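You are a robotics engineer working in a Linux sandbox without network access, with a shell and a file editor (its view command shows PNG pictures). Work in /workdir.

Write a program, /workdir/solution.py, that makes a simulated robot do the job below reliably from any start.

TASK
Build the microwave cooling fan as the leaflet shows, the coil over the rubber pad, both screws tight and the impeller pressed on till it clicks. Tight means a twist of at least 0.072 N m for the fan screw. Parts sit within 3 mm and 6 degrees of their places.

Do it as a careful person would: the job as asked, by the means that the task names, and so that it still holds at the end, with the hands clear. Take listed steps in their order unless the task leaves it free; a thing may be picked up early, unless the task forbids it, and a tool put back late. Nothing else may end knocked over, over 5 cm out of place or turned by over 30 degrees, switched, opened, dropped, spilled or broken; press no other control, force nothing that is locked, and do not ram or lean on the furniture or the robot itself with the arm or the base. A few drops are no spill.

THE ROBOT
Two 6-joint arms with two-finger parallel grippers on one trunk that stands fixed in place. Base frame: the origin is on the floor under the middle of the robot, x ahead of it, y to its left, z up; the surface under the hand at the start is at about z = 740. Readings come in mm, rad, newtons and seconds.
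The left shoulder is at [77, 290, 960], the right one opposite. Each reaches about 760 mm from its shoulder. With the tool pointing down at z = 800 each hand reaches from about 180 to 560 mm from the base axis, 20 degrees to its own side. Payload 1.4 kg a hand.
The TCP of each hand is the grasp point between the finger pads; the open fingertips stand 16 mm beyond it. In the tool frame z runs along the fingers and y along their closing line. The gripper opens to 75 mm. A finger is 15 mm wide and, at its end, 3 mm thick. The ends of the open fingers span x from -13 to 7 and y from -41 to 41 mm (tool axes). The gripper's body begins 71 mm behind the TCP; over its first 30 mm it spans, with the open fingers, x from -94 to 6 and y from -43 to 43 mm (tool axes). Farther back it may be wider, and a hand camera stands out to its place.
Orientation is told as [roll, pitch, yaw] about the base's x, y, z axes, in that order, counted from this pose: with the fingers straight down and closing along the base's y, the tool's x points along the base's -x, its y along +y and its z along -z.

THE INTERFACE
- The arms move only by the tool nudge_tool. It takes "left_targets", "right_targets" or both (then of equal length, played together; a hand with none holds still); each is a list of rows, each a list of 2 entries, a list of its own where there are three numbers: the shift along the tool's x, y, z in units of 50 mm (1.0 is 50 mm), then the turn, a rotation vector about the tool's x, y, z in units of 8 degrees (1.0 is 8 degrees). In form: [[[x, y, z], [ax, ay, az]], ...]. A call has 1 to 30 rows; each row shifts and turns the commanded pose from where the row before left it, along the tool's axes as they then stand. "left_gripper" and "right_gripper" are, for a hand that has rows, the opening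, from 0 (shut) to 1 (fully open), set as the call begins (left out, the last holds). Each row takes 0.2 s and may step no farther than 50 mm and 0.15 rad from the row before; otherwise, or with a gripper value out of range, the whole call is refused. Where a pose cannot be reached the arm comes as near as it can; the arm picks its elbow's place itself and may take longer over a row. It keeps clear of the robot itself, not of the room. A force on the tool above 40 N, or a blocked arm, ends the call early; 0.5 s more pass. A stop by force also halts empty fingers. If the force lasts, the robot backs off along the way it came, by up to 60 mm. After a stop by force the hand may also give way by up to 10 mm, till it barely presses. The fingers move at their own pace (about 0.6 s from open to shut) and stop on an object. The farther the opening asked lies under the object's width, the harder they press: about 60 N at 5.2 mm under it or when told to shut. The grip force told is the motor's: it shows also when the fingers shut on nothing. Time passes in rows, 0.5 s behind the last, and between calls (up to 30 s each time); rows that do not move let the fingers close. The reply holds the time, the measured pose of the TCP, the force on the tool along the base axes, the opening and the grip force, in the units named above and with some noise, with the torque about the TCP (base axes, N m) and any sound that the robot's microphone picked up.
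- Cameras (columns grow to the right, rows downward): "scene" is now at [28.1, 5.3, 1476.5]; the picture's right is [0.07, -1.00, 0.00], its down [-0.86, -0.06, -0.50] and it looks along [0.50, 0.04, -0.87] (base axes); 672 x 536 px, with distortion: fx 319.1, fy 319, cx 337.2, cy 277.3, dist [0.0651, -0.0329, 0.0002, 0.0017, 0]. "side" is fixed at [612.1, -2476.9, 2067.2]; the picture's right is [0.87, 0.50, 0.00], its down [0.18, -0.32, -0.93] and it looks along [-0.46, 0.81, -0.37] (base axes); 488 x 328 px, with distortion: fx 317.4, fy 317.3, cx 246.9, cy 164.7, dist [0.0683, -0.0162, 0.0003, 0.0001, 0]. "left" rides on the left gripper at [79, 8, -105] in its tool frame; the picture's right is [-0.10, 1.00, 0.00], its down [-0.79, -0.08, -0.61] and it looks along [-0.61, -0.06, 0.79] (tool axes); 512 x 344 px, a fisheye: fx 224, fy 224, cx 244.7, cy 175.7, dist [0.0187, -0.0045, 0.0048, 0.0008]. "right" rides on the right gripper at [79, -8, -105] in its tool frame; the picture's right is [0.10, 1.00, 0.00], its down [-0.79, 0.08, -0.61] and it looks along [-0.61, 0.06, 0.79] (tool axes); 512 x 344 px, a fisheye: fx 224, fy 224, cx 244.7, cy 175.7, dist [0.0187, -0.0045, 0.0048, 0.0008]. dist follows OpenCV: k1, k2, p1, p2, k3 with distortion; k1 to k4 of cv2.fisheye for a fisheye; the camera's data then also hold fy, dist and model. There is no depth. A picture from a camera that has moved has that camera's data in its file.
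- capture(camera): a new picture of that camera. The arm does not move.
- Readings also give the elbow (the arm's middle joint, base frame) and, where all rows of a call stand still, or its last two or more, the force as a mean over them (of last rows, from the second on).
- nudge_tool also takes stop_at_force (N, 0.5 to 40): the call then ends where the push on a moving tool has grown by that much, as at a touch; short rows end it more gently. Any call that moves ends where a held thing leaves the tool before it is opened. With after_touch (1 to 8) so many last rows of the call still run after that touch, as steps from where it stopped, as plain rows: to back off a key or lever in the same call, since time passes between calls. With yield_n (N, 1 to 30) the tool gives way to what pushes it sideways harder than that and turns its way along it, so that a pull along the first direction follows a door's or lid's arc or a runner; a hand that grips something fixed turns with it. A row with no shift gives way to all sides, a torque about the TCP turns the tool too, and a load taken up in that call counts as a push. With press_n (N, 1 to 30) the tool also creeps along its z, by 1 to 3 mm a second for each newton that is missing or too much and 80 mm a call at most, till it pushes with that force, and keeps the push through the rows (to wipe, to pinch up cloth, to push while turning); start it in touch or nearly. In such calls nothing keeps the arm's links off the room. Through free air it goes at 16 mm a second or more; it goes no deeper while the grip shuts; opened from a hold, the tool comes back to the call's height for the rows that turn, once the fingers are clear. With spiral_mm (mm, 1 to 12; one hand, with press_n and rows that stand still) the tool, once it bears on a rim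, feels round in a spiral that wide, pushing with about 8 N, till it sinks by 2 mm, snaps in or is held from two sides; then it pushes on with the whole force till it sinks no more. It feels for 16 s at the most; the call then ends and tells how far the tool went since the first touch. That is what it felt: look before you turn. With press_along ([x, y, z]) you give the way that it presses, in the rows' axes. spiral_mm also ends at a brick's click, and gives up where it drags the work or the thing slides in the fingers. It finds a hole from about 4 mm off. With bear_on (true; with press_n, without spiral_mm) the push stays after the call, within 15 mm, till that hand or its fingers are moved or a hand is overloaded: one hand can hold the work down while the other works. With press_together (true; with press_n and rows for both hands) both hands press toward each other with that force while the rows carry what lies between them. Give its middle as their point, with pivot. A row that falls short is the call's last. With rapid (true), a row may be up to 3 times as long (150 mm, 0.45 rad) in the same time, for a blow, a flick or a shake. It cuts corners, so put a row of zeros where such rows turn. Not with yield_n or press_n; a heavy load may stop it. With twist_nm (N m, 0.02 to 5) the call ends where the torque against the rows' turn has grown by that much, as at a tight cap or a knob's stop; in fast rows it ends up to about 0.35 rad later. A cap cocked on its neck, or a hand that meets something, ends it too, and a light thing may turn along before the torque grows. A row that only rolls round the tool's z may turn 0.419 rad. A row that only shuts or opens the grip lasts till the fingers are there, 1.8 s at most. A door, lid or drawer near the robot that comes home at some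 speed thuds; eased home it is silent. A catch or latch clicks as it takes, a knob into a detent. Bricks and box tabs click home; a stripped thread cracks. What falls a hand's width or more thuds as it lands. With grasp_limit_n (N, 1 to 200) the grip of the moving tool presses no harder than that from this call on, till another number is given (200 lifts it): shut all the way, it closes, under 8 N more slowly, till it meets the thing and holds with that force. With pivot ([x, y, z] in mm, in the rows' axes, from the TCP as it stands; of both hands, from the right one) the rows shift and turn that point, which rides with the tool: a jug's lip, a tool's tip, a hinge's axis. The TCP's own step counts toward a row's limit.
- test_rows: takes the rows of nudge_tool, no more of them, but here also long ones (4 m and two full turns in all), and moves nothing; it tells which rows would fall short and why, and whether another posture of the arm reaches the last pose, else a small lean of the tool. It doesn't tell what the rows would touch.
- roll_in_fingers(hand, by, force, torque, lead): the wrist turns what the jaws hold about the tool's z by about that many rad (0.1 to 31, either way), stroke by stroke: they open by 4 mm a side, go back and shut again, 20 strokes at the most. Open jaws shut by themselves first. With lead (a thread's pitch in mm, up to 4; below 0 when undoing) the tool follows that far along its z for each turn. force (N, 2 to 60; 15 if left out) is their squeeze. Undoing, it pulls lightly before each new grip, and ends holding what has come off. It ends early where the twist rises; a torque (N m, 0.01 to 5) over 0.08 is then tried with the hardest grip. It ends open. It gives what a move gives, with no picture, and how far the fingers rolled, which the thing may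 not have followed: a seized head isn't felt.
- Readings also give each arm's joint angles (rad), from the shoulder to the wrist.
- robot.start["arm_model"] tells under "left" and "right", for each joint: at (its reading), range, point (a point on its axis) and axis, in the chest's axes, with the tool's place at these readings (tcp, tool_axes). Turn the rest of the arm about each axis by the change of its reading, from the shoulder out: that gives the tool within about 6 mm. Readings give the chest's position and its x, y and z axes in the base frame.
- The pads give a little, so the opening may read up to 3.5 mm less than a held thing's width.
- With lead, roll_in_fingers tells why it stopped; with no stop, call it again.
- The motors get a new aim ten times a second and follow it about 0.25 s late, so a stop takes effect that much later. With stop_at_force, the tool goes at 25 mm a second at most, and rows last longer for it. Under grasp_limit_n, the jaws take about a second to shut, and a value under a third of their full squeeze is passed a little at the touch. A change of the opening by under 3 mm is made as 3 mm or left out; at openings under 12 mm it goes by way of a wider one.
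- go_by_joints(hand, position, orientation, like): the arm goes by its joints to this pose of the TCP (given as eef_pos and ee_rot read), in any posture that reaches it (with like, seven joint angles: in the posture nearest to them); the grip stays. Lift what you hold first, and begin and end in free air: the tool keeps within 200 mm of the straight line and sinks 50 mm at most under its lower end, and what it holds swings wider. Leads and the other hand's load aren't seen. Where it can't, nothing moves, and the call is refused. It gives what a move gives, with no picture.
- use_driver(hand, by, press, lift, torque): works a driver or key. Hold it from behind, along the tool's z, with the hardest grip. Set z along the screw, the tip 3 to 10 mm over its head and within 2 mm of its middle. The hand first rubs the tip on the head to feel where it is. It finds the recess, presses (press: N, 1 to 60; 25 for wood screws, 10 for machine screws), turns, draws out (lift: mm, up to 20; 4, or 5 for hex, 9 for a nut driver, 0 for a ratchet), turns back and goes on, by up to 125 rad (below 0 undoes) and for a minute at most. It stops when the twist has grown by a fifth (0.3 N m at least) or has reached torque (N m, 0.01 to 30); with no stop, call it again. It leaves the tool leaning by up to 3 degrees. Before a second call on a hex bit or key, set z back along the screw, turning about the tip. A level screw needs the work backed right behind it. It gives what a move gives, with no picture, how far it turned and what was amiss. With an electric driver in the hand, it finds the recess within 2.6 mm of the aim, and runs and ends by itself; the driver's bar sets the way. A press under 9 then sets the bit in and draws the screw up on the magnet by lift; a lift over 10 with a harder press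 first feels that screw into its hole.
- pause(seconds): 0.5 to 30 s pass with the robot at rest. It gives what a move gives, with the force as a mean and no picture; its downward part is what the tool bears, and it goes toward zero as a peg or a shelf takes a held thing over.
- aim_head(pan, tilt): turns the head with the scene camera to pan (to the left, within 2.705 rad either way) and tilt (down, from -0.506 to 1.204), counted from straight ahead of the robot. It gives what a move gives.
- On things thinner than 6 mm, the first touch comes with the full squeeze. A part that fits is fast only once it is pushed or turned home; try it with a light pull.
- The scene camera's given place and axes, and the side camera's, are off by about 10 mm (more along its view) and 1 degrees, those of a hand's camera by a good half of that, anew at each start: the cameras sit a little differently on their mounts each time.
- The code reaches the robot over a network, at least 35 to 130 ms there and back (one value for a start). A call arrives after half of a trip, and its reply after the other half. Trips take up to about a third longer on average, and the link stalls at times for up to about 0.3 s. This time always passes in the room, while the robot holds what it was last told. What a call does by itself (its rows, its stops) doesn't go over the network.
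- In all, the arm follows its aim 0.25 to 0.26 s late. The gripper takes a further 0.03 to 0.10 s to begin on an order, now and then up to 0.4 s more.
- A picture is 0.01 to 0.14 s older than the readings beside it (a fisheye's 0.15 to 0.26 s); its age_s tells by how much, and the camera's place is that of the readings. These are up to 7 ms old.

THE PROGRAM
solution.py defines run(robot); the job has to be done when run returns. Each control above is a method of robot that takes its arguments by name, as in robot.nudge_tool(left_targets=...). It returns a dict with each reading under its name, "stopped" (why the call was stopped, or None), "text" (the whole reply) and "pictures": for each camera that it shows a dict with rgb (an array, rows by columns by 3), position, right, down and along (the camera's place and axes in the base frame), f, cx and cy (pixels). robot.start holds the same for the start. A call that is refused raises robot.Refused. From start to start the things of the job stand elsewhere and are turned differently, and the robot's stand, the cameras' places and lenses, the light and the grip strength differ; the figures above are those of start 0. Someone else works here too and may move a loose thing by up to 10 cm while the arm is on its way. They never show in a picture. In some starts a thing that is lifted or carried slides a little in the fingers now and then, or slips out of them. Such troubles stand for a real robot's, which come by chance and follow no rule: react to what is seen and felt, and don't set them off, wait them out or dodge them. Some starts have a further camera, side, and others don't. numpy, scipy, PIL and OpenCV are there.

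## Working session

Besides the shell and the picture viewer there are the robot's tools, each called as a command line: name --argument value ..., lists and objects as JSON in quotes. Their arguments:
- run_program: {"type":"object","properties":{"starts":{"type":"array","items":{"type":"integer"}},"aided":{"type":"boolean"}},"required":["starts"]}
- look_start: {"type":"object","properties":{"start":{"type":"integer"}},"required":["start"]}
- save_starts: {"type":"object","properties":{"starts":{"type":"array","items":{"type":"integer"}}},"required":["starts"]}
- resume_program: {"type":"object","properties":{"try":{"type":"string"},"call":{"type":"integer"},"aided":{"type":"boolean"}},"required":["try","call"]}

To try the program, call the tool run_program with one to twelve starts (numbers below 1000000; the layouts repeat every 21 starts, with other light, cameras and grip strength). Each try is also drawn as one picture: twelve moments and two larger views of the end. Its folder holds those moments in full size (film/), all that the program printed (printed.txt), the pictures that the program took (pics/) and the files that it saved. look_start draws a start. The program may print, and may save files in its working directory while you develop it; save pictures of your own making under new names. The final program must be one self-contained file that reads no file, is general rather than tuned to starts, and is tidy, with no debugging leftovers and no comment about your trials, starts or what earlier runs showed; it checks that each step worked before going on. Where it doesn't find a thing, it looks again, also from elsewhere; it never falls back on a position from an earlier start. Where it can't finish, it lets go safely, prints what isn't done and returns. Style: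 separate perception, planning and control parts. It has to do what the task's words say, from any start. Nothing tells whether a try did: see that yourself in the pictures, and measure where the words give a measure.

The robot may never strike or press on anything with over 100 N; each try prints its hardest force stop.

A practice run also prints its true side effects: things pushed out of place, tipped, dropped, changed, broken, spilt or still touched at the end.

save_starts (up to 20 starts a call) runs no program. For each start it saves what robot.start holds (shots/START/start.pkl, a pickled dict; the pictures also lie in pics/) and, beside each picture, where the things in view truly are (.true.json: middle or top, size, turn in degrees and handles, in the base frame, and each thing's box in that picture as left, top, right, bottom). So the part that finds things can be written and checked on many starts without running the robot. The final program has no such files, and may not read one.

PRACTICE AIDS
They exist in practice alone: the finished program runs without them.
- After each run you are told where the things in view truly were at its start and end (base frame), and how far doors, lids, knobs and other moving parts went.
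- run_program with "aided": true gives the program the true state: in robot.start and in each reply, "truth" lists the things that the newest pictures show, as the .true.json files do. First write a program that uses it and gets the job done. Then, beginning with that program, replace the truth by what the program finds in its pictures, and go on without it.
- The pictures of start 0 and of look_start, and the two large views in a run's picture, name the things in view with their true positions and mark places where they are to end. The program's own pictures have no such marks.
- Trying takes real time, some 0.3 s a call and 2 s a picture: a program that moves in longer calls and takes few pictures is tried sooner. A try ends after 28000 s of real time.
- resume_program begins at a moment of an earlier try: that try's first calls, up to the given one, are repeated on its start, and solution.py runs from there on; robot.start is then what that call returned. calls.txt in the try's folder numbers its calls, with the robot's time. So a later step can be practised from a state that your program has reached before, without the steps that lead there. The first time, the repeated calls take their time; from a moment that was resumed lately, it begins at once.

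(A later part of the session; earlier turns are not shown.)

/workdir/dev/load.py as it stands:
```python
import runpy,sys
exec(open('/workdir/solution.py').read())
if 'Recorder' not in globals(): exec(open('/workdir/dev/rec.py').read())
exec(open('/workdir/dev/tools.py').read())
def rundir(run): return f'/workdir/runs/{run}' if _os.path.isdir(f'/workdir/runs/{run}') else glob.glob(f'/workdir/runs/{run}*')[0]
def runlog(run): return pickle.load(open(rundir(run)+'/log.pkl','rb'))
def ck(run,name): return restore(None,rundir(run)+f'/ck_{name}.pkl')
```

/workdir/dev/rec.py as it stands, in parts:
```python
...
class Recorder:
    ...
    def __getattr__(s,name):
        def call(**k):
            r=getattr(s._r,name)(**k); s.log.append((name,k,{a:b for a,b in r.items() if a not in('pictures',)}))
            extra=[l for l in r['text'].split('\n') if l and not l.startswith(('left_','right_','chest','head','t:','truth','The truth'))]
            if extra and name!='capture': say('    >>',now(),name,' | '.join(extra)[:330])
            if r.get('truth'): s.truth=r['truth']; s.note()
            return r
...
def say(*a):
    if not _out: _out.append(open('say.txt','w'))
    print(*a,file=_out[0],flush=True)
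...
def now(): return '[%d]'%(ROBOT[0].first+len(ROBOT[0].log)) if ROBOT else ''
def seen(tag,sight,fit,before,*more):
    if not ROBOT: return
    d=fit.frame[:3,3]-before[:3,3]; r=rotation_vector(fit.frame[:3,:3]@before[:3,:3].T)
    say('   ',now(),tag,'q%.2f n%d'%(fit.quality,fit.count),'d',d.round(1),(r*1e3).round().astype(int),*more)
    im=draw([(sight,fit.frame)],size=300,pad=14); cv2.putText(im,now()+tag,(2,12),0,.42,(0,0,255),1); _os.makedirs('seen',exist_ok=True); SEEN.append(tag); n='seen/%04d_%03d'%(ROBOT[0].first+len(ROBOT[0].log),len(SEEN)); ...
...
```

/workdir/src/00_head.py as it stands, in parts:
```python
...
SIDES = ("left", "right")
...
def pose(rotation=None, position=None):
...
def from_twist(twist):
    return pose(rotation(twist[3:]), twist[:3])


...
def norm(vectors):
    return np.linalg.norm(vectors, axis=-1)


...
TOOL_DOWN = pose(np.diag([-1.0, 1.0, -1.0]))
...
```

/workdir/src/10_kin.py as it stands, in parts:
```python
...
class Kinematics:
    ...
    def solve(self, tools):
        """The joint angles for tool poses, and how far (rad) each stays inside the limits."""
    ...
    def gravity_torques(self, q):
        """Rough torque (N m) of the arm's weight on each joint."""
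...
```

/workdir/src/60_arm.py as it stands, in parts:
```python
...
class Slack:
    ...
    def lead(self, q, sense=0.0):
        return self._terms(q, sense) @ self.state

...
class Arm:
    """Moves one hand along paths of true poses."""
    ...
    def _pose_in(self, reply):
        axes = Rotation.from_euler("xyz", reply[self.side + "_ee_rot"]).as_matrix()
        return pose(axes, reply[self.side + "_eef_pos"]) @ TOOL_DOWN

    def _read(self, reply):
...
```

```bash
cd /workdir && grep -vE "\] (base|held|resight) " runs/018_start5/say.txt | cut -c1-190
```

```text
claim 1 [10.0, 10.0]
    >> [2] nudge_tool left joints allow a turn about the tool's z of: [1.92, -2.269]
    >> [4] nudge_tool left joints allow a turn about the tool's z of: [1.92, -2.269]
    >> [7] nudge_tool right joints allow a turn about the tool's z of: [2.269, -1.92]
    >> [9] nudge_tool right joints allow a turn about the tool's z of: [2.269, -1.92]
    >> [11] nudge_tool left joints allow a turn about the tool's z of: [1.745, -2.618]
    >> [13] nudge_tool left joints allow a turn about the tool's z of: [1.745, -2.618]
    >> [15] nudge_tool left joints allow a turn about the tool's z of: [2.443, -1.92]
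    >> [17] nudge_tool left joints allow a turn about the tool's z of: [2.793, -1.396]
    >> [19] nudge_tool left joints allow a turn about the tool's z of: [2.094, -2.094]
    >> [21] nudge_tool left joints allow a turn about the tool's z of: [2.094, -2.094]
    >> [23] nudge_tool left joints allow a turn about the tool's z of: [1.92, -2.269]
    >> [25] nudge_tool right joints allow a turn about the tool's z of: [2.618, -1.745]
    >> [27] nudge_tool right joints allow a turn about the tool's z of: [2.618, -1.745]
    >> [29] nudge_tool right joints allow a turn about the tool's z of: [1.92, -2.443]
    >> [31] nudge_tool right joints allow a turn about the tool's z of: [1.396, -2.793]
    >> [33] nudge_tool right joints allow a turn about the tool's z of: [2.094, -2.094]
    >> [35] nudge_tool right joints allow a turn about the tool's z of: [2.269, -2.094]
    >> [37] nudge_tool right joints allow a turn about the tool's z of: [2.269, -1.92]
CHECKPOINT glance call 38 t 54.7 cpu 5
    >> [39] nudge_tool left joints allow a turn about the tool's z of: [3.84, -0.175]
    >> [41] nudge_tool left joints allow a turn about the tool's z of: [0.698, -3.491]
    >> [42] nudge_tool left joints allow a turn about the tool's z of: [0.349, -1.571]
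    >> [44] nudge_tool left joints allow a turn about the tool's z of: [1.222, -2.967]
    >> [46] nudge_tool left joints allow a turn about the tool's z of: [3.316, -0.698]
    >> [48] nudge_tool left joints allow a turn about the tool's z of: [2.094, -2.094]
    >> [50] nudge_tool left joints allow a turn about the tool's z of: [2.094, -1.92]
    >> [52] nudge_tool left joints allow a turn about the tool's z of: [0.698, -0.175]
    >> [54] nudge_tool left joints allow a turn about the tool's z of: [1.92, -2.443]
    >> [55] nudge_tool right joints allow a turn about the tool's z of: [0.524, -3.665]
    >> [57] nudge_tool right joints allow a turn about the tool's z of: [3.665, -0.524]
    >> [58] nudge_tool right joints allow a turn about the tool's z of: [4.014, -0.175]
    >> [60] nudge_tool right joints allow a turn about the tool's z of: [2.443, -1.571]
    >> [62] nudge_tool right joints allow a turn about the tool's z of: [2.269, -1.92]
    >> [64] nudge_tool right joints allow a turn about the tool's z of: [2.793, -1.396]
    >> [66] nudge_tool right joints allow a turn about the tool's z of: [2.094, -2.094]
    >> [68] nudge_tool right joints allow a turn about the tool's z of: [3.84, -0.349]
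CHECKPOINT 0 call 69 t 129.5 cpu 21
missing []
[69] PLAN grommet right  cost 0.6 [525.27 -65.23 744.81] tilt 0.10 0.10 J6 1.6 grip 18
    >> [70] nudge_tool right joints allow a turn about the tool's z of: [0.524, -0.175]
    >> [72] nudge_tool right joints allow a turn about the tool's z of: [0.698, -0.175]
    [73] contact above 1.3 error [-0.01  1.51  0.49]
    >> [74] nudge_tool right joints allow a turn about the tool's z of: [0.698, -0.175]
    [74] closed 15.4 11.5 N [-0.58  0.   18.04]
    >> [75] nudge_tool right joints allow a turn about the tool's z of: [0.524, -0.175]
    >> [76] nudge_tool right joints allow a turn about the tool's z of: [0.524, -0.175]
    [76] lifted 15.3 10.3 N
    >> [77] nudge_tool right joints allow a turn about the tool's z of: [0.349, -3.84]
    >> [78] nudge_tool right joints allow a turn about the tool's z of: [0.349, -3.84]
    [79] look: off entry [-0.61 -1.07 22.66] turn [ 13. -20.   2.] open 15.3
    >> [80] nudge_tool right joints allow a turn about the tool's z of: [0.349, -3.84]
    [81] look: off entry [ 2.63 -0.79  5.27] turn [  3. -23.  -3.] open 15.3
    >> [82] nudge_tool right joints allow a turn about the tool's z of: [0.349, -3.84]
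    >> [83] nudge_tool right joints allow a turn about the tool's z of: [0.349, -3.84]
    >> [84] nudge_tool right joints allow a turn about the tool's z of: [0.349, -3.84]
    >> [85] nudge_tool right joints allow a turn about the tool's z of: [0.349, -3.84]
    [85] trim miss 0.78 dip depth 2.4 [ 0.5   0.41 -2.38]
    >> [86] nudge_tool right joints allow a turn about the tool's z of: [0.349, -3.84]
    [86] rub depth 14.8 [  0.29   0.17 -14.81]
    [87] look: off entry [  0.05   1.03 -14.53] turn [13.  2. 36.] open 16.9
    >> [88] nudge_tool right joints allow a turn about the tool's z of: [0.349, -3.84]
    [88] seat [1.19 0.55 1.69] [-2.2, -2.6, 6.7]
    [89] look: off entry [  0.03   0.33 -57.47] turn [-20.  17.  -0.] open 16.9
    >> [90] nudge_tool right joints allow a turn about the tool's z of: [0.349, -3.84]
    >> [91] nudge_tool right joints allow a turn about the tool's z of: [0.349, -3.84]
    >> [92] nudge_tool right joints allow a turn about the tool's z of: [0.349, -3.84]
    [93] built grommet q0.76 n45 d [-0.  -0.1  0. ] [0 0 0] colour 0.29
   truth: base [362.0, -56.0, 776.0] 51.0 0 grommet(-22 -3 17 y-61 t0)
CHECKPOINT 1 call 93 t 180.6 cpu 22
[93] PLAN grommet left  cost 1.2 [608.95  61.4  744.34] tilt 0.50 0.50 J6 1.6 grip 18
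    >> [94] nudge_tool right joints allow a turn about the tool's z of: [2.443, -1.92]
    >> [95] nudge_tool left joints allow a turn about the tool's z of: [2.094, -2.094]
    >> [97] nudge_tool left joints allow a turn about the tool's z of: [2.094, -2.094]
    [98] contact above -0.2 error [0.11 0.49 0.5 ]
    >> [99] nudge_tool left joints allow a turn about the tool's z of: [2.094, -2.094]
    [99] closed 15.9 7.8 N [ 4.06 -0.   19.64]
    >> [100] nudge_tool left joints allow a turn about the tool's z of: [2.094, -2.094]
    >> [101] nudge_tool left joints allow a turn about the tool's z of: [2.094, -2.094]
    [101] lifted 15.9 7.2 N
    >> [102] nudge_tool left joints allow a turn about the tool's z of: [0.349, -3.665]
    [103] look: off entry [ 1.79  1.86 20.24] turn [  7. -31.  -5.] open 15.8
    >> [104] nudge_tool left joints allow a turn about the tool's z of: [0.349, -3.665]
    [105] look: off entry [-0.42 -1.26  4.68] turn [-14.   4.  -2.] open 15.8
    >> [106] nudge_tool left joints allow a turn about the tool's z of: [0.349, -3.665]
    >> [107] nudge_tool left joints allow a turn about the tool's z of: [0.349, -3.665]
    >> [108] nudge_tool left joints allow a turn about the tool's z of: [0.349, -3.665]
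    >> [109] nudge_tool left joints allow a turn about the tool's z of: [0.349, -3.665]
    [109] trim miss 0.37 dip depth 1.6 [-0.47  0.48 -1.61]
    >> [110] nudge_tool left joints allow a turn about the tool's z of: [0.349, -3.665]
    [110] rub depth 3.5 [-0.56 -0.37 -3.51]
    [111] look: off entry [-1.47 -0.83 -1.89] turn [  0. 167. -15.] open 15.8
    >> [112] nudge_tool left joints allow a turn about the tool's z of: [0.349, -3.665]
    >> [113] nudge_tool left joints allow a turn about the tool's z of: [0.524, -3.665]
    [114] look: off entry [-0.77  0.84  3.19] turn [-11.  -4.   3.] open 15.9
    >> [115] nudge_tool left joints allow a turn about the tool's z of: [0.524, -3.665]
    >> [116] nudge_tool left joints allow a turn about the tool's z of: [0.524, -3.665]
    >> [117] nudge_tool left joints allow a turn about the tool's z of: [0.524, -3.665]
    >> [118] nudge_tool left joints allow a turn about the tool's z of: [0.524, -3.665]
    [118] trim miss 1.74 dip depth 2.4 [ 1.28 -0.41 -2.39]
    >> [119] nudge_tool left joints allow a turn about the tool's z of: [0.524, -3.665]
    [119] rub depth 7.0 [ 1.3  -0.51 -6.97]
    [120] look: off entry [-0.1  -0.54 -6.44] turn [-13.  10. -47.] open 16.9
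    >> [121] nudge_tool left joints allow a turn about the tool's z of: [0.524, -3.665]
    [121] seat [-0.61  0.36  3.54] [-0.8, 1.0, 6.7]
    >> [122] nudge_tool left joints allow a turn about the tool's z of: [0.524, -3.665]
    >> [123] nudge_tool left joints allow a turn about the tool's z of: [0.524, -3.665]
    [123] seat [-0.44 -0.07  3.33] [-1.3, -0.1, 10.9]
    >> [124] nudge_tool left joints allow a turn about the tool's z of: [0.524, -3.665]
    >> [125] nudge_tool left joints allow a turn about the tool's z of: [0.524, -3.665]
    [125] seat [-0.61  0.08  2.96] [-2.3, 1.7, 15.7]
    >> [126] nudge_tool left joints allow a turn about the tool's z of: [0.524, -3.665]
    >> [127] nudge_tool left joints allow a turn about the tool's z of: [0.524, -3.665]
    NOT SEATED
    [128] look: off entry [ -1.4    0.35 -56.32] turn [ -9.  -2. -13.] open 17.1
    >> [129] nudge_tool left joints allow a turn about the tool's z of: [0.524, -3.665]
    >> [130] nudge_tool left joints allow a turn about the tool's z of: [0.524, -3.665]
    >> [131] nudge_tool left joints allow a turn about the tool's z of: [0.524, -3.665]
    [132] built grommet q0.80 n48 d [-0.2  0.   0.1] [0 0 0] colour 0.55
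   truth: base [362.0, -56.0, 776.0] 51.0 0 grommet(23 -2 17 y-168 t0) grommet(-22 -3 17 y-61 t0)
CHECKPOINT 2 call 132 t 253.4 cpu 24
[132] PLAN flat bridge left  cost 0.7 [589.79 233.78 745.67] tilt 0.10 0.10 J6 -1.6 grip 18
    >> [133] nudge_tool left joints allow a turn about the tool's z of: [0.175, -0.349]
    >> [134] nudge_tool left joints allow a turn about the tool's z of: [0.175, -0.349]
    >> [136] nudge_tool left joints allow a turn about the tool's z of: [0.175, -0.349]
    [137] contact above 0.8 error [ 0.75 -6.54  2.63]
    >> [138] nudge_tool left joints allow a turn about the tool's z of: [0.175, -0.349]
    >> [139] nudge_tool left joints allow a turn about the tool's z of: [0.349, -0.349]
    [140] contact above 0.8 error [ 1.6  -6.2   2.74]
    >> [141] nudge_tool left joints allow a turn about the tool's z of: [0.175, -0.349]
    >> [142] nudge_tool left joints allow a turn about the tool's z of: [0.349, -0.349]
    [143] contact above 1.2 error [ 1.73 -0.38  2.91]
    >> [144] nudge_tool left joints allow a turn about the tool's z of: [0.349, -0.349]
    [144] closed 17.4 60.2 N [ 1.35  0.   18.62]
    >> [145] nudge_tool left joints allow a turn about the tool's z of: [0.175, -0.349]
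    [145] lifted 17.4 60.0 N
    >> [146] nudge_tool left joints allow a turn about the tool's z of: [3.84, -0.349]
    [147] look: off entry [-5.09  1.98 22.53] turn [ 2. -3. -1.] open 17.4
    >> [148] nudge_tool left joints allow a turn about the tool's z of: [3.665, -0.349]
    [149] look: off entry [ 0.92 -0.95  4.22] turn [-13.  -1.  -0.] open 17.4
    >> [150] nudge_tool left joints allow a turn about the tool's z of: [3.84, -0.349]
    >> [151] nudge_tool left joints allow a turn about the tool's z of: [3.84, -0.349]
    >> [152] nudge_tool left joints allow a turn about the tool's z of: [3.84, -0.349]
    >> [153] nudge_tool left joints allow a turn about the tool's z of: [3.84, -0.349]
    [153] trim miss 1.06 dip depth 13.5 [  1.03   0.55 -13.52]
    [154] look: off entry [  0.47  -0.09 -13.77] turn [13.  3. 12.] open 17.4
    >> [155] nudge_tool left joints allow a turn about the tool's z of: [3.665, -0.349]
    [155] seat [-0.73 -0.76 -0.31] [-3.1, 3.2, 4.9]
    [156] look: off entry [ -0.24   0.54 -51.24] turn [-7.  6. -3.] open 17.4
    >> [157] nudge_tool left joints allow a turn about the tool's z of: [3.665, -0.349]
    >> [158] nudge_tool left joints allow a turn about the tool's z of: [3.665, -0.349]
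    >> [159] nudge_tool left joints allow a turn about the tool's z of: [3.665, -0.349]
    [160] built flat bridge q0.75 n126 d [-0.4 -0.1 -0.1] [ 0  0 15] colour 0.97
   truth: base [362.0, -56.0, 776.0] 51.0 0 grommet(23 -2 17 y-168 t0) grommet(-22 -3 17 y-61 t0) bridge(-1 -2 26 y0 t0)
CHECKPOINT 3 call 160 t 294.6 cpu 25
[160] PLAN spacer left  cost 0.6 [534.27 207.34 745.69] tilt 0.00 0.00 J6 -1.7 grip 14
    >> [161] nudge_tool left joints allow a turn about the tool's z of: [3.84, -0.349]
    >> [163] nudge_tool left joints allow a turn about the tool's z of: [3.84, -0.349]
    [164] contact above 0.4 error [-1.07 -3.7   0.25]
    >> [165] nudge_tool left joints allow a turn about the tool's z of: [3.84, -0.349]
    >> [166] nudge_tool left joints allow a turn about the tool's z of: [3.84, -0.349]
    [167] contact above 0.4 error [ 0.95 -3.26  0.32]
    >> [168] nudge_tool left joints allow a turn about the tool's z of: [3.84, -0.349]
    [168] closed 12.2 60.3 N [ 0.96 -0.   16.63]
    >> [169] nudge_tool left joints allow a turn about the tool's z of: [3.84, -0.349]
    [169] lifted 12.2 59.9 N
    >> [170] nudge_tool left joints allow a turn about the tool's z of: [3.84, -0.349]
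    [171] look: off entry [-5.75 -1.14 22.56] turn [-4.  9. -1.] open 12.2
    >> [172] nudge_tool left joints allow a turn about the tool's z of: [3.84, -0.349]
    [173] look: off entry [0.93 0.34 4.4 ] turn [-7. 20. -1.] open 12.2
    >> [174] nudge_tool left joints allow a turn about the tool's z of: [3.84, -0.175]
    >> [175] nudge_tool left joints allow a turn about the tool's z of: [3.84, -0.175]
    >> [176] nudge_tool left joints allow a turn about the tool's z of: [3.84, -0.175]
    >> [177] nudge_tool left joints allow a turn about the tool's z of: [3.84, -0.175]
    [177] trim miss 0.21 dip depth 10.8 [  0.49   0.86 -10.77]
    [178] look: off entry [ -0.7    0.56 -11.35] turn [13. 18. 30.] open 12.2
    >> [179] nudge_tool left joints allow a turn about the tool's z of: [3.84, -0.349]
    [179] seat [ 1.36 -0.96  2.54] [-2.2, 1.7, 5.7]
    >> [180] nudge_tool left joints allow a turn about the tool's z of: [3.84, -0.349]
    >> [181] nudge_tool left joints allow a turn about the tool's z of: [3.84, -0.349]
    [181] seat [-0.45 -1.54  2.62] [0.0, 0.9, 11.1]
    >> [182] nudge_tool left joints allow a turn about the tool's z of: [3.84, -0.175]
    >> [183] nudge_tool left joints allow a turn about the tool's z of: [3.84, -0.175]
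    [183] seat [-1.09 -1.22  2.14] [1.4, -0.3, 16.8]
    [184] look: off entry [ -0.6   -0.31 -39.1 ] turn [11. 18. 37.] open 12.2
    >> [185] nudge_tool left joints allow a turn about the tool's z of: [3.84, -0.175]
    >> [186] nudge_tool left joints allow a turn about the tool's z of: [3.84, -0.175]
    >> [187] nudge_tool left joints allow a turn about the tool's z of: [3.84, -0.175]
    [188] built spacer q0.56 n49 d [ 0.1 -0.   0. ] [0 0 0] colour 0.43
   truth: base [362.0, -56.0, 776.0] 51.0 0 grommet(23 -2 17 y-168 t0) grommet(-22 -3 17 y-62 t0) spacer(-22 -3 35 y-166 t0) bridge(-0 -3 26 y0 t0)
CHECKPOINT 4 call 188 t 337.5 cpu 26
[188] PLAN spacer right  cost 0.6 [ 558.38 -154.88  744.89] tilt 0.10 0.10 J6 -1.5 grip 14
    >> [189] nudge_tool left joints allow a turn about the tool's z of: [1.92, -2.443]
    >> [190] nudge_tool right joints allow a turn about the tool's z of: [0.175, -0.349]
    >> [192] nudge_tool right joints allow a turn about the tool's z of: [0.175, -0.524]
    [193] contact above 1.1 error [1.57 0.86 0.05]
    >> [194] nudge_tool right joints allow a turn about the tool's z of: [0.175, -0.524]
    [194] closed 12.2 59.9 N [ 2.15 -0.   17.75]
    >> [195] nudge_tool right joints allow a turn about the tool's z of: [0.349, -0.349]
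    [195] lifted 12.2 59.8 N
    >> [196] nudge_tool right joints allow a turn about the tool's z of: [3.665, -0.524]
    >> [197] nudge_tool right joints allow a turn about the tool's z of: [3.665, -0.349]
    [198] look: off entry [ 1.73 -2.73 24.07] turn [-123.   29.    3.] open 12.2
    >> [199] nudge_tool right joints allow a turn about the tool's z of: [3.84, -0.349]
    [200] look: off entry [ 3.28 -4.72  5.34] turn [  1. -24.   1.] open 12.2
    >> [201] nudge_tool right joints allow a turn about the tool's z of: [3.665, -0.349]
    >> [202] nudge_tool right joints allow a turn about the tool's z of: [3.665, -0.349]
    >> [203] nudge_tool right joints allow a turn about the tool's z of: [3.665, -0.349]
    >> [204] nudge_tool right joints allow a turn about the tool's z of: [3.665, -0.349]
    [204] trim miss 0.82 dip depth 9.1 [ 0.18 -0.42 -9.08]
    [205] look: off entry [-0.47 -1.2  -9.96] turn [-106.   43.  -49.] open 12.2
    >> [206] nudge_tool right joints allow a turn about the tool's z of: [3.84, -0.349]
    [206] seat [ 0.18 -0.54 27.15] [-2.5, -2.2, 15.9]
    >> [207] nudge_tool right joints allow a turn about the tool's z of: [3.84, -0.349]
    >> [208] nudge_tool right joints allow a turn about the tool's z of: [3.84, -0.349]
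    [208] seat [ 0.45 -1.05 20.09] [-2.5, -2.0, 8.6]
    >> [209] nudge_tool right joints allow a turn about the tool's z of: [3.84, -0.349]
    >> [210] nudge_tool right joints allow a turn about the tool's z of: [3.84, -0.349]
    [210] seat [ 0.21 -1.37 10.62] [-1.5, 0.1, 11.1]
    >> [211] nudge_tool right joints allow a turn about the tool's z of: [3.84, -0.349]
    >> [212] nudge_tool right joints allow a turn about the tool's z of: [3.84, -0.349]
    NOT SEATED
    [213] look: off entry [ -0.25  -0.92 -39.19] turn [ -7.  18. -38.] open 12.2
    >> [214] nudge_tool right joints allow a turn about the tool's z of: [3.84, -0.349]
    >> [215] nudge_tool right joints allow a turn about the tool's z of: [3.84, -0.349]
    >> [216] nudge_tool right joints allow a turn about the tool's z of: [3.84, -0.349]
    [217] built spacer q0.69 n41 d [-0.2 -0.   0.1] [0 0 0] colour 0.36
   truth: base [362.0, -56.0, 776.0] 51.0 0 grommet(23 -2 17 y-168 t0) spacer(23 -2 35 y-2 t0) grommet(-22 -3 17 y-62 t0) spacer(-22 -3 35 y-167 t0) bridge(-0 -3 26 y0 t0)
CHECKPOINT 5 call 217 t 394.1 cpu 27
[217] PLAN rotor left  cost 0.3 [511.67 174.6  780.54] tilt 0.00 0.00 J6 -1.6 grip 6
    >> [218] nudge_tool right joints allow a turn about the tool's z of: [2.443, -1.745]
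    >> [219] nudge_tool left joints allow a turn about the tool's z of: [3.84, -0.175]
    >> [221] nudge_tool left joints allow a turn about the tool's z of: [3.84, -0.175]
    [222] contact above 0.0 error [ 1.46 -2.3  -3.27]
    >> [223] nudge_tool left joints allow a turn about the tool's z of: [3.84, -0.349]
    >> [224] nudge_tool left joints allow a turn about the tool's z of: [3.84, -0.175]
    [225] contact above 0.0 error [ 1.21 -1.82 -4.34]
    >> [226] nudge_tool left joints allow a turn about the tool's z of: [3.84, -0.175]
    >> [227] nudge_tool left joints allow a turn about the tool's z of: [3.84, -0.175]
    [228] contact above 0.0 error [ 1.28 -2.19 -3.48]
    >> [229] nudge_tool left joints allow a turn about the tool's z of: [3.84, -0.175]
    [229] closed 5.0 59.7 N [ 1.41 -0.   66.52]
    >> [230] nudge_tool left joints allow a turn about the tool's z of: [3.84, -0.349]
    [230] lifted 5.0 60.0 N
    >> [231] nudge_tool left joints allow a turn about the tool's z of: [3.84, -0.349]
    [232] built flat bridge q0.62 n44 d [ 0.1 -0.2 -0. ] [0 0 7] colour 0.74
    [232] look: off entry [-9.2   4.19 25.72] turn [ -5.  -9. -23.] open 5.0
    >> [233] nudge_tool left joints allow a turn about the tool's z of: [3.84, -0.349]
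    [234] built flat bridge q0.58 n40 d [-0.1 -0.1 -0. ] [0 0 4] colour 0.73
    [234] look: off entry [-8.71  3.22 19.77] turn [-1. 37. -2.] open 5.0
    >> [235] nudge_tool left joints allow a turn about the tool's z of: [3.84, -0.349]
    >> [236] nudge_tool left joints allow a turn about the tool's z of: [3.84, -0.349]
    >> [237] nudge_tool left joints allow a turn about the tool's z of: [3.84, -0.349]
    >> [238] nudge_tool left joints allow a turn about the tool's z of: [3.84, -0.349]
    [238] trim miss 7.47 dip depth -19.2 [-8.31 -2.24 19.36]
    >> [239] nudge_tool left joints allow a turn about the tool's z of: [3.84, -0.349]
    [239] rub depth -19.1 [-9.   -2.26 19.23]
    [240] built flat bridge q0.76 n35 d [-0.  -0.1 -0. ] [0 0 2] colour 0.69
    [240] look: off entry [-7.41 -2.69 19.46] turn [ 0. 62. 19.] open 5.0
    >> [241] nudge_tool left joints allow a turn about the tool's z of: [3.84, -0.349]
    >> [242] nudge_tool left joints allow a turn about the tool's z of: [3.84, -0.349]
    [243] built flat bridge q0.51 n40 d [-0. -0. -0.] [0 0 2] colour 0.66
    [243] look: off entry [-8.85  1.97 19.51] turn [-2. 36. -6.] open 5.0
    >> [244] nudge_tool left joints allow a turn about the tool's z of: [3.84, -0.349]
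    >> [245] nudge_tool left joints allow a turn about the tool's z of: [3.84, -0.349]
    >> [246] nudge_tool left joints allow a turn about the tool's z of: [3.84, -0.349]
    >> [247] nudge_tool left joints allow a turn about the tool's z of: [3.84, -0.349]
    [247] trim miss 4.98 dip depth -18.7 [-5.84 -3.71 18.86]
    >> [248] nudge_tool left joints allow a turn about the tool's z of: [3.84, -0.349]
    [248] rub depth -18.7 [-5.96 -3.82 18.89]
    [249] built flat bridge q0.78 n38 d [-0. -0. -0.] [ 0  0 -4] colour 0.73
    [249] look: off entry [-5.43 -3.97 19.28] turn [-4. 51. 15.] open 5.0
    >> [250] nudge_tool left joints allow a turn about the tool's z of: [3.84, -0.349]
    >> [251] nudge_tool left joints allow a turn about the tool's z of: [3.84, -0.349]
    [252] built flat bridge q0.76 n49 d [0.1 0.  0. ] [ 0  0 -7] colour 0.70
    [252] look: off entry [-3.54  0.3  19.15] turn [-2. 27.  8.] open 5.0
    >> [253] nudge_tool left joints allow a turn about the tool's z of: [3.84, -0.349]
    >> [254] nudge_tool left joints allow a turn about the tool's z of: [3.84, -0.349]
    >> [255] nudge_tool left joints allow a turn about the tool's z of: [3.84, -0.349]
    >> [256] nudge_tool left joints allow a turn about the tool's z of: [3.84, -0.349]
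    [256] trim miss 6.35 dip depth -18.2 [-5.13 -1.39 18.33]
    >> [257] nudge_tool left joints allow a turn about the tool's z of: [3.84, -0.349]
    [257] rub depth -18.3 [-5.06 -1.42 18.46]
    [258] built flat bridge q0.63 n38 d [ 0.  0. -0.] [ 0  0 -5] colour 0.69
    [258] look: off entry [-4.44 -1.46 19.09] turn [11. 56. 24.] open 5.0
    >> [259] nudge_tool left joints allow a turn about the tool's z of: [1.571, -0.349]
    >> [260] nudge_tool left joints allow a turn about the tool's z of: [3.84, -0.349]
    [261] built flat bridge q0.78 n47 d [-0. -0. -0.] [ 0  0 -6] colour 0.71
    [261] look: off entry [-6.7  -0.42 19.71] turn [-12.  34. -13.] open 5.0
    >> [262] nudge_tool left joints allow a turn about the tool's z of: [3.84, -0.349]
    >> [263] nudge_tool left joints allow a turn about the tool's z of: [3.84, -0.349]
    >> [264] nudge_tool left joints allow a turn about the tool's z of: [3.84, -0.349]
    >> [265] nudge_tool left joints allow a turn about the tool's z of: [3.84, -0.349]
    [265] trim miss 8.21 dip depth -18.8 [-7.41 -0.84 18.94]
    >> [266] nudge_tool left joints allow a turn about the tool's z of: [3.84, -0.349]
    [266] rub depth -18.8 [-7.93 -1.06 18.98]
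    [267] built flat bridge q0.75 n37 d [ 0.1 -0.  -0. ] [0 0 0] colour 0.74
    [267] look: off entry [-6.46 -1.07 19.37] turn [-0. 44.  6.] open 5.0
    >> [268] nudge_tool left joints allow a turn about the tool's z of: [3.84, -0.349]
    >> [269] nudge_tool left joints allow a turn about the tool's z of: [3.84, -0.349]
    [270] built flat bridge q0.59 n45 d [ 0.1 -0.   0. ] [0 0 1] colour 0.70
    [270] look: off entry [-7.64  3.56 19.8 ] turn [ 3. 32. -5.] open 5.0
    >> [271] nudge_tool left joints allow a turn about the tool's z of: [3.84, -0.349]
    >> [272] nudge_tool left joints allow a turn about the tool's z of: [3.84, -0.349]
    >> [273] nudge_tool left joints allow a turn about the tool's z of: [3.84, -0.349]
    >> [274] nudge_tool left joints allow a turn about the tool's z of: [3.84, -0.349]
    [274] trim miss 10.21 dip depth -18.7 [-6.87  1.14 18.82]
    >> [275] nudge_tool left joints allow a turn about the tool's z of: [3.84, -0.349]
    [275] rub depth -18.6 [-7.79  1.62 18.74]
    [276] built flat bridge q0.49 n37 d [ 0. -0. -0.] [ 0  0 -4] colour 0.66
    [276] look: off entry [-6.85  1.62 19.66] turn [ 9. 33. 10.] open 5.0
    >> [277] nudge_tool left joints allow a turn about the tool's z of: [3.84, -0.349]
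    >> [278] nudge_tool left joints allow a turn about the tool's z of: [3.84, -0.349]
    [279] built flat bridge q0.67 n51 d [ 0.1 -0.   0. ] [ 0  0 -3] colour 0.74
    [279] look: off entry [-4.38  4.14 19.86] turn [ 6. 29. -6.] open 5.0
    >> [280] nudge_tool left joints allow a turn about the tool's z of: [3.84, -0.349]
    >> [281] nudge_tool left joints allow a turn about the tool's z of: [3.84, -0.349]
    >> [282] nudge_tool left joints allow a turn about the tool's z of: [3.84, -0.349]
    >> [283] nudge_tool left joints allow a turn about the tool's z of: [3.84, -0.349]
    [283] trim miss 6.49 dip depth -19.0 [-4.47 -1.37 19.12]
    >> [284] nudge_tool left joints allow a turn about the tool's z of: [3.84, -0.349]
    [284] rub depth -18.9 [-4.66 -1.5  19.01]
    [285] built flat bridge q0.70 n41 d [-0.   0.1 -0. ] [ 0  0 -4] colour 0.69
    [285] look: off entry [-4.68 -1.33 19.51] turn [-3. 46.  7.] open 5.0
    >> [286] nudge_tool left joints allow a turn about the tool's z of: [3.84, -0.349]
    >> [287] nudge_tool left joints allow a turn about the tool's z of: [3.84, -0.349]
    [288] built flat bridge q0.70 n43 d [-0. -0. -0.] [0 0 0] colour 0.59
    [288] look: off entry [-2.1   4.78  0.76] turn [14. -2. -1.] open 5.0
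    >> [289] nudge_tool left joints allow a turn about the tool's z of: [3.84, -0.349]
    >> [290] nudge_tool left joints allow a turn about the tool's z of: [3.84, -0.349]
    >> [291] nudge_tool left joints allow a turn about the tool's z of: [4.014, -0.175]
    >> [292] nudge_tool left joints allow a turn about the tool's z of: [4.014, -0.175]
    [292] trim miss 2.28 dip depth -0.2 [-0.75  1.95  0.42]
    >> [293] nudge_tool left joints allow a turn about the tool's z of: [4.014, -0.175]
    [293] rub depth -0.3 [-0.68  0.75  0.49]
    [294] built flat bridge q0.63 n47 d [-0.1  0.1 -0. ] [ 0  0 -3] colour 0.63
    [294] look: off entry [-1.59  0.91  0.96] turn [ 11.   1. 145.] open 5.0
    >> [295] nudge_tool left joints allow a turn about the tool's z of: [4.014, -0.175]
FAILED the rotor does not go onto the flat bridge
   truth: base [362.0, -56.0, 776.0] 51.0 0 grommet(23 -2 17 y-168 t0) spacer(23 -2 35 y-2 t0) grommet(-22 -3 17 y-62 t0) spacer(-22 -3 35 y-167 t0) bridge(-0 -3 26 y0 t0) rotor(-5 -0 76 y-4
CHECKPOINT end call 295 t 517.0 cpu 30
```

```bash
cd /workdir
python - <<'E'
f='dev/rec.py'; s=open(f).read()
s=s.replace("if l and not l.startswith(('left_',","if l and 'joints allow' not in l and not l.startswith(('left_',")
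s=s.replace("""    say('   ',now(),tag,'q%.2f""","""    say('  ~',now(),tag,'q%.2f""")
open(f,'w').write(s)
E
cat > dev/jl.py <<'E'
exec(open('/workdir/dev/load.py').read())
def jlog(run):
    """per motion call: index, side, commanded joints per row, motors before, motors after, kwargs, reply"""
    start,log=runlog(run)[:2]; arms={h:Arm(NS(start=start),h) for h in SIDES}; out=[]
    for i,(name,k,r) in enumerate(log):
        if name=='go_by_joints':
            a=arms[k['hand']]; a.aim=pose(Rotation.from_euler('xyz',k['orientation']).as_matrix(),k['position'])@TOOL_DOWN; a._read(r)
        elif name=='nudge_tool':
            h='left' if 'left_targets' in k else 'right'; a=arms[h]; C=[a.kinematics.solve(a.aim)[0]]; q0=a.motors; j0=a.joints
            for d,w in k[h+'_targets']: a.aim=a.aim@from_twist(np.r_[np.array(d)*50,np.array(w)*np.radians(8)]); C.append(a.kinematics.solve(a.aim)[0])
            if r['stopped']: a.aim=a._pose_in(r)
            a._read(r); out.append(NS(i=i+1,side=h,C=np.array(C),q0=q0,q1=a.motors,j0=j0,j1=a.joints,k=k,r=r,kin=a.kinematics))
    return out
def m(x): return ' '.join('%5.0f'%v for v in np.array(x)*1e3)
if __name__=='__main__':
    for c in jlog(sys.argv[1]):
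        if int(sys.argv[2])<=c.i<=int(sys.argv[3]):
            print(c.i,c.side[0],'n%2d'%(len(c.C)-1),'moved',m(c.q1-c.q0),'| lead[-2]',m(c.C[-2]-c.q1),'| lead[-1]',m(c.C[-1]-c.q1), ('| back '+m((c.C[1]-c.q0)[3:])) if len(c.C) in(5,6) else '')
E
python dev/jl.py 018_start1 77 110; echo; python dev/jl.py 018_start5 133 153; grep -E "trim|look|rub|FAIL" runs/018_start1/say.txt | cut -c1-100 | tail -22
```

```text
77 r n30 moved    53   528 -1242   711    21 -3039 | lead[-2]    11    29   -14    18    20   -22 | lead[-1]    -2    -2     2    -5    -1    -2 
79 r n 6 moved    -7    16    47   -65   -16    -5 | lead[-2]   -13    25    25   -34   -23   -20 | lead[-1]     0    -7     9   -12    -1     0 
81 r n 4 moved     1    -0    -1     2   -13   -30 | lead[-2]     0    -5     2    -4    34    33 | lead[-1]     0    -5     2    -4     7     5 | back    -2   -46   -63
82 r n 4 moved    -1    -0     1    -1     2     6 | lead[-2]     2    -5     1    -3    34    30 | lead[-1]     2    -5     1    -3     5     1 | back    -4   -33   -31
83 r n 4 moved     1    -0     1    -1    -3    -8 | lead[-2]     0    -5     1    -2    38    34 | lead[-1]     0    -5     1    -2     7     4 | back    -3   -35   -41
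84 r n 5 moved     1    14     0     1    -3    -1 | lead[-2]    -1    51    12    -2   -10     1 | lead[-1]    -1    51    12    -2   -10     1 | back    -3    -2     1
85 r n17 moved    -1     3    -4     1     2    16 | lead[-2]   -18    47    15    -7    43    -7 | lead[-1]     0    47    15    -3   -11   -14 
87 r n 5 moved    -1    -2   -42    45     1     1 | lead[-2]     1   -47    -9    18    -2    -0 | lead[-1]     1   -15     8    -5    -2    -0 | back    12    -0     1
88 r n 5 moved   -18    -2    33   -36   -32    -4 | lead[-2]   -10   -44    15   -26   -23   -18 | lead[-1]     3   -12    -2    -4    -2     1 | back   -20   -16    -0
90 r n 4 moved     1     0     1    -1   -19   -23 | lead[-2]     1    -5     0    -2    39    34 | lead[-1]     1    -5     0    -2     6     3 | back    -3   -53   -57
91 r n 4 moved     0     0    -0    -0     4     8 | lead[-2]     1    -6     1    -3    38    31 | lead[-1]     1    -6     1    -3     3    -1 | back    -3   -33   -30
92 r n 4 moved    -0     0    -1     1    -0     0 | lead[-2]     1    -6     2    -4    39    -0 | lead[-1]     1    -6     2    -4     3    -0 | back    -3   -37    -0
93 r n 5 moved    -0     3     2    -2    -3    -1 | lead[-2]     1    51     9    -0   -11     1 | lead[-1]     1    51     9    -0   -11     1 | back    -3    -3    -0
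94 r n17 moved     0    21     1   -12     3    14 | lead[-2]   -17    30     8     6    40    -7 | lead[-1]     1    30     8    12   -14   -14 
96 r n10 moved   -38    63    61  -118  -103   -42 | lead[-2]     0    42     8    -1   -10     0 | lead[-1]     0    42     8    -1   -10     0 
97 r n17 moved    -0     0    -1    -1    -0    11 | lead[-2]   -18    42     8    -8    45    -6 | lead[-1]     0    42     9     1    -9   -11 
98 r n 5 moved     1     1     1    -1     0     1 | lead[-2]     0    64    28    -1    -9    -3 | lead[-1]     1    70    32    -1    -9    -1 | back    -0    -9    -8
99 r n17 moved    -2    10   -20    16     2     9 | lead[-2]   -15    60    51   -26    44    -6 | lead[-1]     3    60    52   -17   -11   -10 
100 r n 5 moved     1     3    -2     3    -1     0 | lead[-2]     1    85    47   -10   -14    -2 | lead[-1]     0    92    45    -7   -15     0 | back   -15   -12    -8
101 r n17 moved     3     3    -7     4     2    11 | lead[-2]   -21    89    51   -19    38    -8 | lead[-1]    -3    89    52   -11   -16   -11 
102 r n 5 moved    -1     1     1    -1    -2    -0 | lead[-2]    -0   110    53    -8   -18    -2 | lead[-1]     0   116    54    -7   -19     0 | back   -10   -17    -9
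104 r n 2 moved    -1    -3    -7     5     3     1 | lead[-2]     2    57    33    -9   -11    -1 | lead[-1]     1    -6     6    -7    -1    -1 
105 r n 1 moved    -0    -0    -0     2     0     0 | lead[-2]     1    -6     6   -10    -1    -2 | lead[-1]     1    -6     6   -10    -1    -2 
106 r n 8 moved    -0   -64  -149   220    -0    -1 | lead[-2]     2   -37   -26    25    -1     1 | lead[-1]     2    -5   -10     2    -1     1 
108 r n29 moved   216  -489  1134  -685   165  3112 | lead[-2]    11    14    14   -10    16    19 | lead[-1]    -2   -12    -2    13    -5    -1 
110 r n 7 moved    -1    78    17   -81    -5     1 | lead[-2]    -1    50     4   -11    12    -1 | lead[-1]    -1    50     4   -11    12    -1 

133 l n30 moved   737   261  -539   152  -248 -3031 | lead[-2]   -17    37   -39    36    -2    74 | lead[-1]     9    47   -60    42   -10   -33 
134 l n 8 moved    20   159   -19    11    -2  -117 | lead[-2]    12    57   -58    36   -15   -11 | lead[-1]    -0    19   -39    15     2    11 
136 l n 8 moved    -1    62    15   -57     0   -29 | lead[-2]    -1    58    -1   -20   -11    -3 | lead[-1]    -1    58    -1   -20   -11    -3 
138 l n 7 moved     2   -15   -40    54     2     1 | lead[-2]    -3   -48   -11    15    -1     1 | lead[-1]    -3   -10     8    -7    -1     1 
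139 l n 7 moved    -4    13    43   -56    -8    -8 | lead[-2]    -1    62    -8   -17   -10     5 | lead[-1]    -1    62    -8   -17   -10     5 
141 l n 7 moved     2   -36     6    27     3    -0 | lead[-2]    -1   -27   -57    42    -2     2 | lead[-1]    -1    11   -37    21    -2     2 
142 l n 7 moved    -2    35    -5   -49    -9    -1 | lead[-2]    -2    68   -21    13    -9     3 | lead[-1]    -2    68   -21    13    -9     3 
144 l n 1 moved     1    -0     3     9     5     2 | lead[-2]    -3    68   -24     4   -14     1 | lead[-1]    -3    68   -24     4   -14     1 
145 l n 7 moved     1   -51     4    50     2    -1 | lead[-2]     0   -24   -74    46    -0     1 | lead[-1]     0    15   -55    24    -0     1 
146 l n15 moved  -700  -439   541  -110    19    82 | lead[-2]   -11   -37     3   -13    15    19 | lead[-1]     2    -2   -17     8    -3    -3 
148 l n 6 moved    10    21    38   -69     1    11 | lead[-2]    16    31    10   -19    19    21 | lead[-1]     3    -4   -10     3     1    -0 
150 l n 4 moved    -2    -1     1    -1    -3   -20 | lead[-2]    -0    -2   -11     4    39    46 | lead[-1]    -0    -2   -11     4     9     9 | back     3   -30   -51
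151 l n 4 moved     1     0    -0     0     3     2 | lead[-2]    -0    -3   -10     3    40    48 | lead[-1]    -0    -3   -10     3     8     8 | back     3   -25   -29
152 l n 4 moved    -1     1    -1    -0     2     5 | lead[-2]     0    -3    -9     3    40    46 | lead[-1]     0    -3    -9     3     5     4 | back     3   -28   -30
153 l n 5 moved    -1    41     2   -15    -1     0 | lead[-2]     1    29     0    22   -10     0 | lead[-1]     1    29     0    22   -10     0 | back     4    -2     0
    [78] look: off entry [ 0.4  -0.16 26.21] turn [15. -9. -0.] open 15.7
    [80] look: off entry [0.56 1.35 5.94] turn [18. -4. -2.] open 15.7
    [84] trim miss 1.45 dip depth 0.1 [-1.66 -0.96 -0.09]
    [85] rub depth 0.8 [-1.28 -1.02 -0.76]
    [86] look: off entry [-1.45 -1.17 -0.35] turn [ 22. -24.  14.] open 15.9
    [89] look: off entry [2.49 1.17 0.64] turn [ 3. -3. -2.] open 15.9
    [93] trim miss 0.79 dip depth 0.4 [-0.58 -0.44 -0.43]
    [94] rub depth 10.9 [  0.31  -0.88 -10.85]
    [95] look: off entry [  0.8    0.44 -10.49] turn [ 75. -82.  -1.] open 17.0
    [103] look: off entry [ -0.01   0.65 -56.95] turn [  1. -12. -28.] open 17.3
FAILED the right arm was stopped: out of reach
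```

```bash
cd /workdir && cat > t.py <<'E'
exec(open('/workdir/dev/jl.py').read().split("if __name__")[0])
for run in('018_start5','018_start1'):
  L=jlog(run)
  for side in SIDES:
    print(run,side); R=[]
    for c in L:
        if c.side!=side or len(c.C)<6 or norm(c.C[-2]-c.C[-3])>1e-6 or norm(c.C[-1]-c.C[-2])<.01: continue
        s=np.sign((c.C[-2]-c.C[-1]).round(4)); lead=c.C[-2]-c.q1; v=c.C[-3]-c.C[-4]; bend=c.q1[2]-.24
        R.append(np.r_[c.i,bend,s,lead,v,c.kin.gravity_torques(c.q1)])
    R=np.array(R)
    for j in range(6):
        o=[]
        for sg in(1,-1):
            k=(R[:,2+j]==sg)&(R[:,1]>.6)&(np.abs(R[:,14+j])>.001); x=R[k,8+j]*1e3
            if len(x): o.append('%+d n%2d mean %4.0f sd %3.1f'%(sg,len(x),x.mean(),x.std()))
            k=(R[:,2+j]==sg)&(R[:,1]<=.6); o.append('straight '+' '.join('%d'%v for v in R[k,8+j][:8]*1e3))
        print('  J%d'%(j+1),' | '.join(o))
    T=[(c.C[-2]-c.q1)[3:]*((c.C[-2]-c.C[-1])[3:]>.005) for c in L if c.side==side and len(c.C) in(5,6) and norm((c.C[-2]-c.C[-1])[:3])<1e-4 and norm(c.C[-2]-c.C[-1])>.01]
    for j in range(3): print('  trim J%d'%(j+4),' '.join('%d'%(t[j]*1e3) for t in T if t[j]))
E
python t.py; python - <<'E'
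exec(open('/workdir/dev/load.py').read())
s,l=runlog('018_start1'); print(l[-1][2]['text'][:900]); print(l[-1][2].keys())
E
```

```text
018_start5 left
  J1 +1 n12 mean   12 sd 3.0 | straight 12 | -1 n19 mean  -13 sd 2.9 | straight -10
  J2 +1 n22 mean   35 sd 10.4 | straight 50 56 | -1 n23 mean  -35 sd 7.3 | straight -41 -47 -27 -23
  J3 +1 n20 mean   18 sd 12.5 | straight  | -1 n24 mean  -31 sd 9.9 | straight -53 -39 -58 -11 -57 -74
  J4 +1 n25 mean   26 sd 5.4 | straight 29 36 15 42 46 | -1 n22 mean  -32 sd 22.1 | straight -1
  J5 +1 n10 mean   14 sd 8.7 | straight  | -1 n15 mean  -28 sd 14.4 | straight -13 -15
  J6 +1 n13 mean   21 sd 2.9 | straight  | -1 n12 mean  -21 sd 3.8 | straight -17 -10
  trim J4 20 18 17 11 13 13 -1 -1 -1 -7 -9 -10
  trim J5 30 32 36 38 39 39 38 37 13 13 12 6 13 12 10 5 5 -10 -11 -12 -22
  trim J6 36 36 35 37 40 42 46 48 46 48 47 45
018_start5 right
  J1 +1 n10 mean   10 sd 2.8 | straight 4 | -1 n 9 mean  -12 sd 3.1 | straight -13
  J2 +1 n 9 mean   21 sd 4.2 | straight 19 42 | -1 n12 mean  -29 sd 9.8 | straight -42
  J3 +1 n11 mean   16 sd 5.2 | straight  | -1 n10 mean  -24 sd 4.4 | straight -5 -21 -17
  J4 +1 n10 mean   23 sd 3.5 | straight 9 23 | -1 n 7 mean  -21 sd 4.0 | straight -25
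  J5 +1 n 8 mean   21 sd 1.7 | straight 15 | -1 n 6 mean  -20 sd 1.7 | straight -18
  J6 +1 n 8 mean   18 sd 2.5 | straight 17 11 | -1 n11 mean  -20 sd 4.3 | straight 
  trim J4 
  trim J5 33 34 34 35 36 37
  trim J6 28 28 34 38 31 34
018_start1 left
  J1 +1 n 6 mean   13 sd 1.9 | straight  | -1 n 7 mean  -12 sd 1.3 | straight -12 -12
  J2 +1 n 6 mean   25 sd 6.6 | straight 21 20 | -1 n 6 mean  -29 sd 4.2 | straight 
  J3 +1 n 7 mean   20 sd 4.7 | straight  | -1 n 5 mean  -22 sd 2.6 | straight -9 0
  J4 +1 n 4 mean   25 sd 1.9 | straight 19 4 | -1 n 5 mean  -28 sd 3.8 | straight 
  J5 +1 n 6 mean   20 sd 1.9 | straight  | -1 n 4 mean  -20 sd 1.1 | straight -19 -17
  J6 +1 n 6 mean   18 sd 2.7 | straight 12 | -1 n 5 mean  -19 sd 2.8 | straight -21
  trim J4 
  trim J5 
  trim J6 
018_start1 right
  J1 +1 n 9 mean   12 sd 3.1 | straight  | -1 n 7 mean  -14 sd 2.7 | straight 
  J2 +1 n10 mean   21 sd 4.5 | straight  | -1 n 7 mean  -31 sd 9.8 | straight -37
  J3 +1 n 8 mean   17 sd 3.9 | straight  | -1 n10 mean  -15 sd 6.1 | straight -26
  J4 +1 n 9 mean   21 sd 5.3 | straight 24 | -1 n 9 mean  -24 sd 4.6 | straight 
  J5 +1 n 7 mean   21 sd 1.3 | straight  | -1 n 7 mean  -22 sd 1.5 | straight 
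  J6 +1 n 9 mean   20 sd 3.8 | straight  | -1 n 8 mean  -20 sd 2.0 | straight 
  trim J4 
  trim J5 34 34 38 39 37 39
  trim J6 32 30 33 33 30
t: 236.4
left_eef_pos: [260.6, 471.8, 949.4]
left_ee_rot: [-0.012, -0.019, 0.405]
left_ft_force: [1.0, 0.8, -0.6]
left_moment: [-0.02, -0.02, 0.01]
left_gripper_width: 75.1
left_gripper_force: 0.0
left_joint angles: [-0.675, 0.124, 0.0, 1.813, 1.189, 1.553, -0.269]
left_elbow: [101.0, 333.0, 1222.0]
right_eef_pos: [244.7, -12.5, 757.2]
right_ee_rot: [-0.009, 0.035, -0.545]
right_ft_force: [-0.8, -2.5, 5.7]
right_moment: [-0.03, -0.1, -0.09]
right_gripper_width: 40.2
right_gripper_force: 0.1
right_joint angles: [0.855, 0.614, 0.0, 1.991, 0.552, 1.538, 1.4]
right_elbow: [173.1, -170.0, 1176.0]
right hand out of reach, approached as far as the arm can: row 5 (row 5: the arm would meet the robot's body; short by 4.0 mm and 0.017 rad)
right joints allow a turn about the tool's z of: [0.524, 0.0]
chest position: [-0.1, -0.0, 959.9]
chest axes: [[1.0, 0.0, 0.0], [0.0, 1.0, 0.0], [0.0, 0.0, 1.0]
dict_keys(['stopped', 'text', 't', 'left_eef_pos', 'left_ee_rot', 'left_ft_force', 'left_moment', 'left_gripper_width', 'left_gripper_force', 'left_joint angles', 'left_elbow', 'right_eef_pos', 'right_ee_rot', 'right_ft_force', 'right_moment', 'right_gripper_width', 'right_gripper_force', 'right_joint angles', 'right_elbow', 'right hand out of reach, approached as far as the arm can', "right joints allow a turn about the tool's z of", 'chest position', 'chest axes', 'head pan, tilt', 'truth'])
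```

```bash
cd /workdir && sed -n '/^def x_land/,/^def x_base/p' dev/e8.py; for d in runs/015_*; do head -1 $d/say.txt | grep -q "EXPERIMENT 0" && cut -c1-200 $d/say.txt | head -30; done
```

```text
def x_land(robot):
    a=Arm(robot,'right'); a.resynchronise(); rng=np.random.default_rng(0); a.swing(tool_pose([380,-120,850],-.7)); q0=a.joints; s=np.array([0,0,0,1,1,1.]); R={}
    for i in range(14):
        for name in 'ABCDEF':
            q=a.joints; g=q*(1-s)+s*(q0+rng.uniform(-.008,.008,6)); P,M,Z=[a.slack.lead(q0,k*s) for k in(1,-1,0)]
            rows={'A':[g-.018*s+M]*2+[g+P]*3,'B':[g-.018*s+M]*2+[g+P]*1,'C':[g-.03*s+M]*2+[g-.015*s+P]+[g+P]*3,'D':[g-.012*s+M]+[g+P]*2,'E':[g+(P if k%2 else M)*f+Z*(1-f) for k,f in enumerate((2,1.7,1.4,1.2,1.1,1.,.9))],'F':[g-.04*s+M]*2+[g+P]*3}[name]
            a.command(rows+[g+Z]); R.setdefault(name,[]).append((a.joints-g)[3:]*1e3)
    for k,v in R.items(): say(k,np.mean(v,0),np.std(v,0))
    R=[]
    for i in range(30):
        q=a.joints; d=rng.uniform(.002,.016,6)*np.sign(q0-q)*s; a.command([q+d+a.slack.lead(q0,np.sign(d))]*3+[q+d+a.slack.lead(q0)]); R.append(np.c_[np.abs(d),(a.joints-q)*np.sign(d)][3:]*1e3)
    R=np.array(R)
    for j in range(3): say('direct',j,' '.join('%.0f>%.0f'%tuple(r) for r in sorted(R[:,j].tolist())))
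def x_base(robot):
EXPERIMENT 0
A [-2.48  1.34  4.98] [5.38 1.71 3.3 ]
B [-11.8   -5.94  -7.53] [2.93 1.8  1.89]
C [-3.28  0.18  4.62] [5.35 2.63 2.19]
D [-3.34  1.02  5.06] [3.89 3.94 2.61]
E [-7.97 -0.26  0.41] [3.52 2.74 2.51]
F [-1.26  1.7   5.61] [5.41 1.95 3.21]
direct 0 2>0 2>-0 4>14 5>0 5>0 5>0 5>-1 6>1 6>0 7>0 7>0 7>2 8>12 8>3 9>0 9>18 9>1 9>0 10>-0 10>0 11>-0 11>0 11>0 13>8 13>7 13>-0 13>5 15>11 15>10 16>21
direct 1 4>3 4>3 4>2 4>7 5>2 5>2 5>5 5>3 6>1 6>6 8>1 8>9 10>9 11>9 11>10 11>10 12>12 12>5 12>10 12>8 13>11 13>8 14>10 14>11 14>9 14>9 15>13 15>9 15>10 15>9
direct 2 2>1 4>2 4>0 4>13 4>9 5>11 5>10 5>0 5>10 6>9 6>2 6>9 6>9 7>9 7>9 7>15 8>18 8>9 8>10 8>10 9>8 10>14 10>10 11>18 11>9 12>13 13>20 13>19 15>18 15>19
CHECKPOINT out call 116
```

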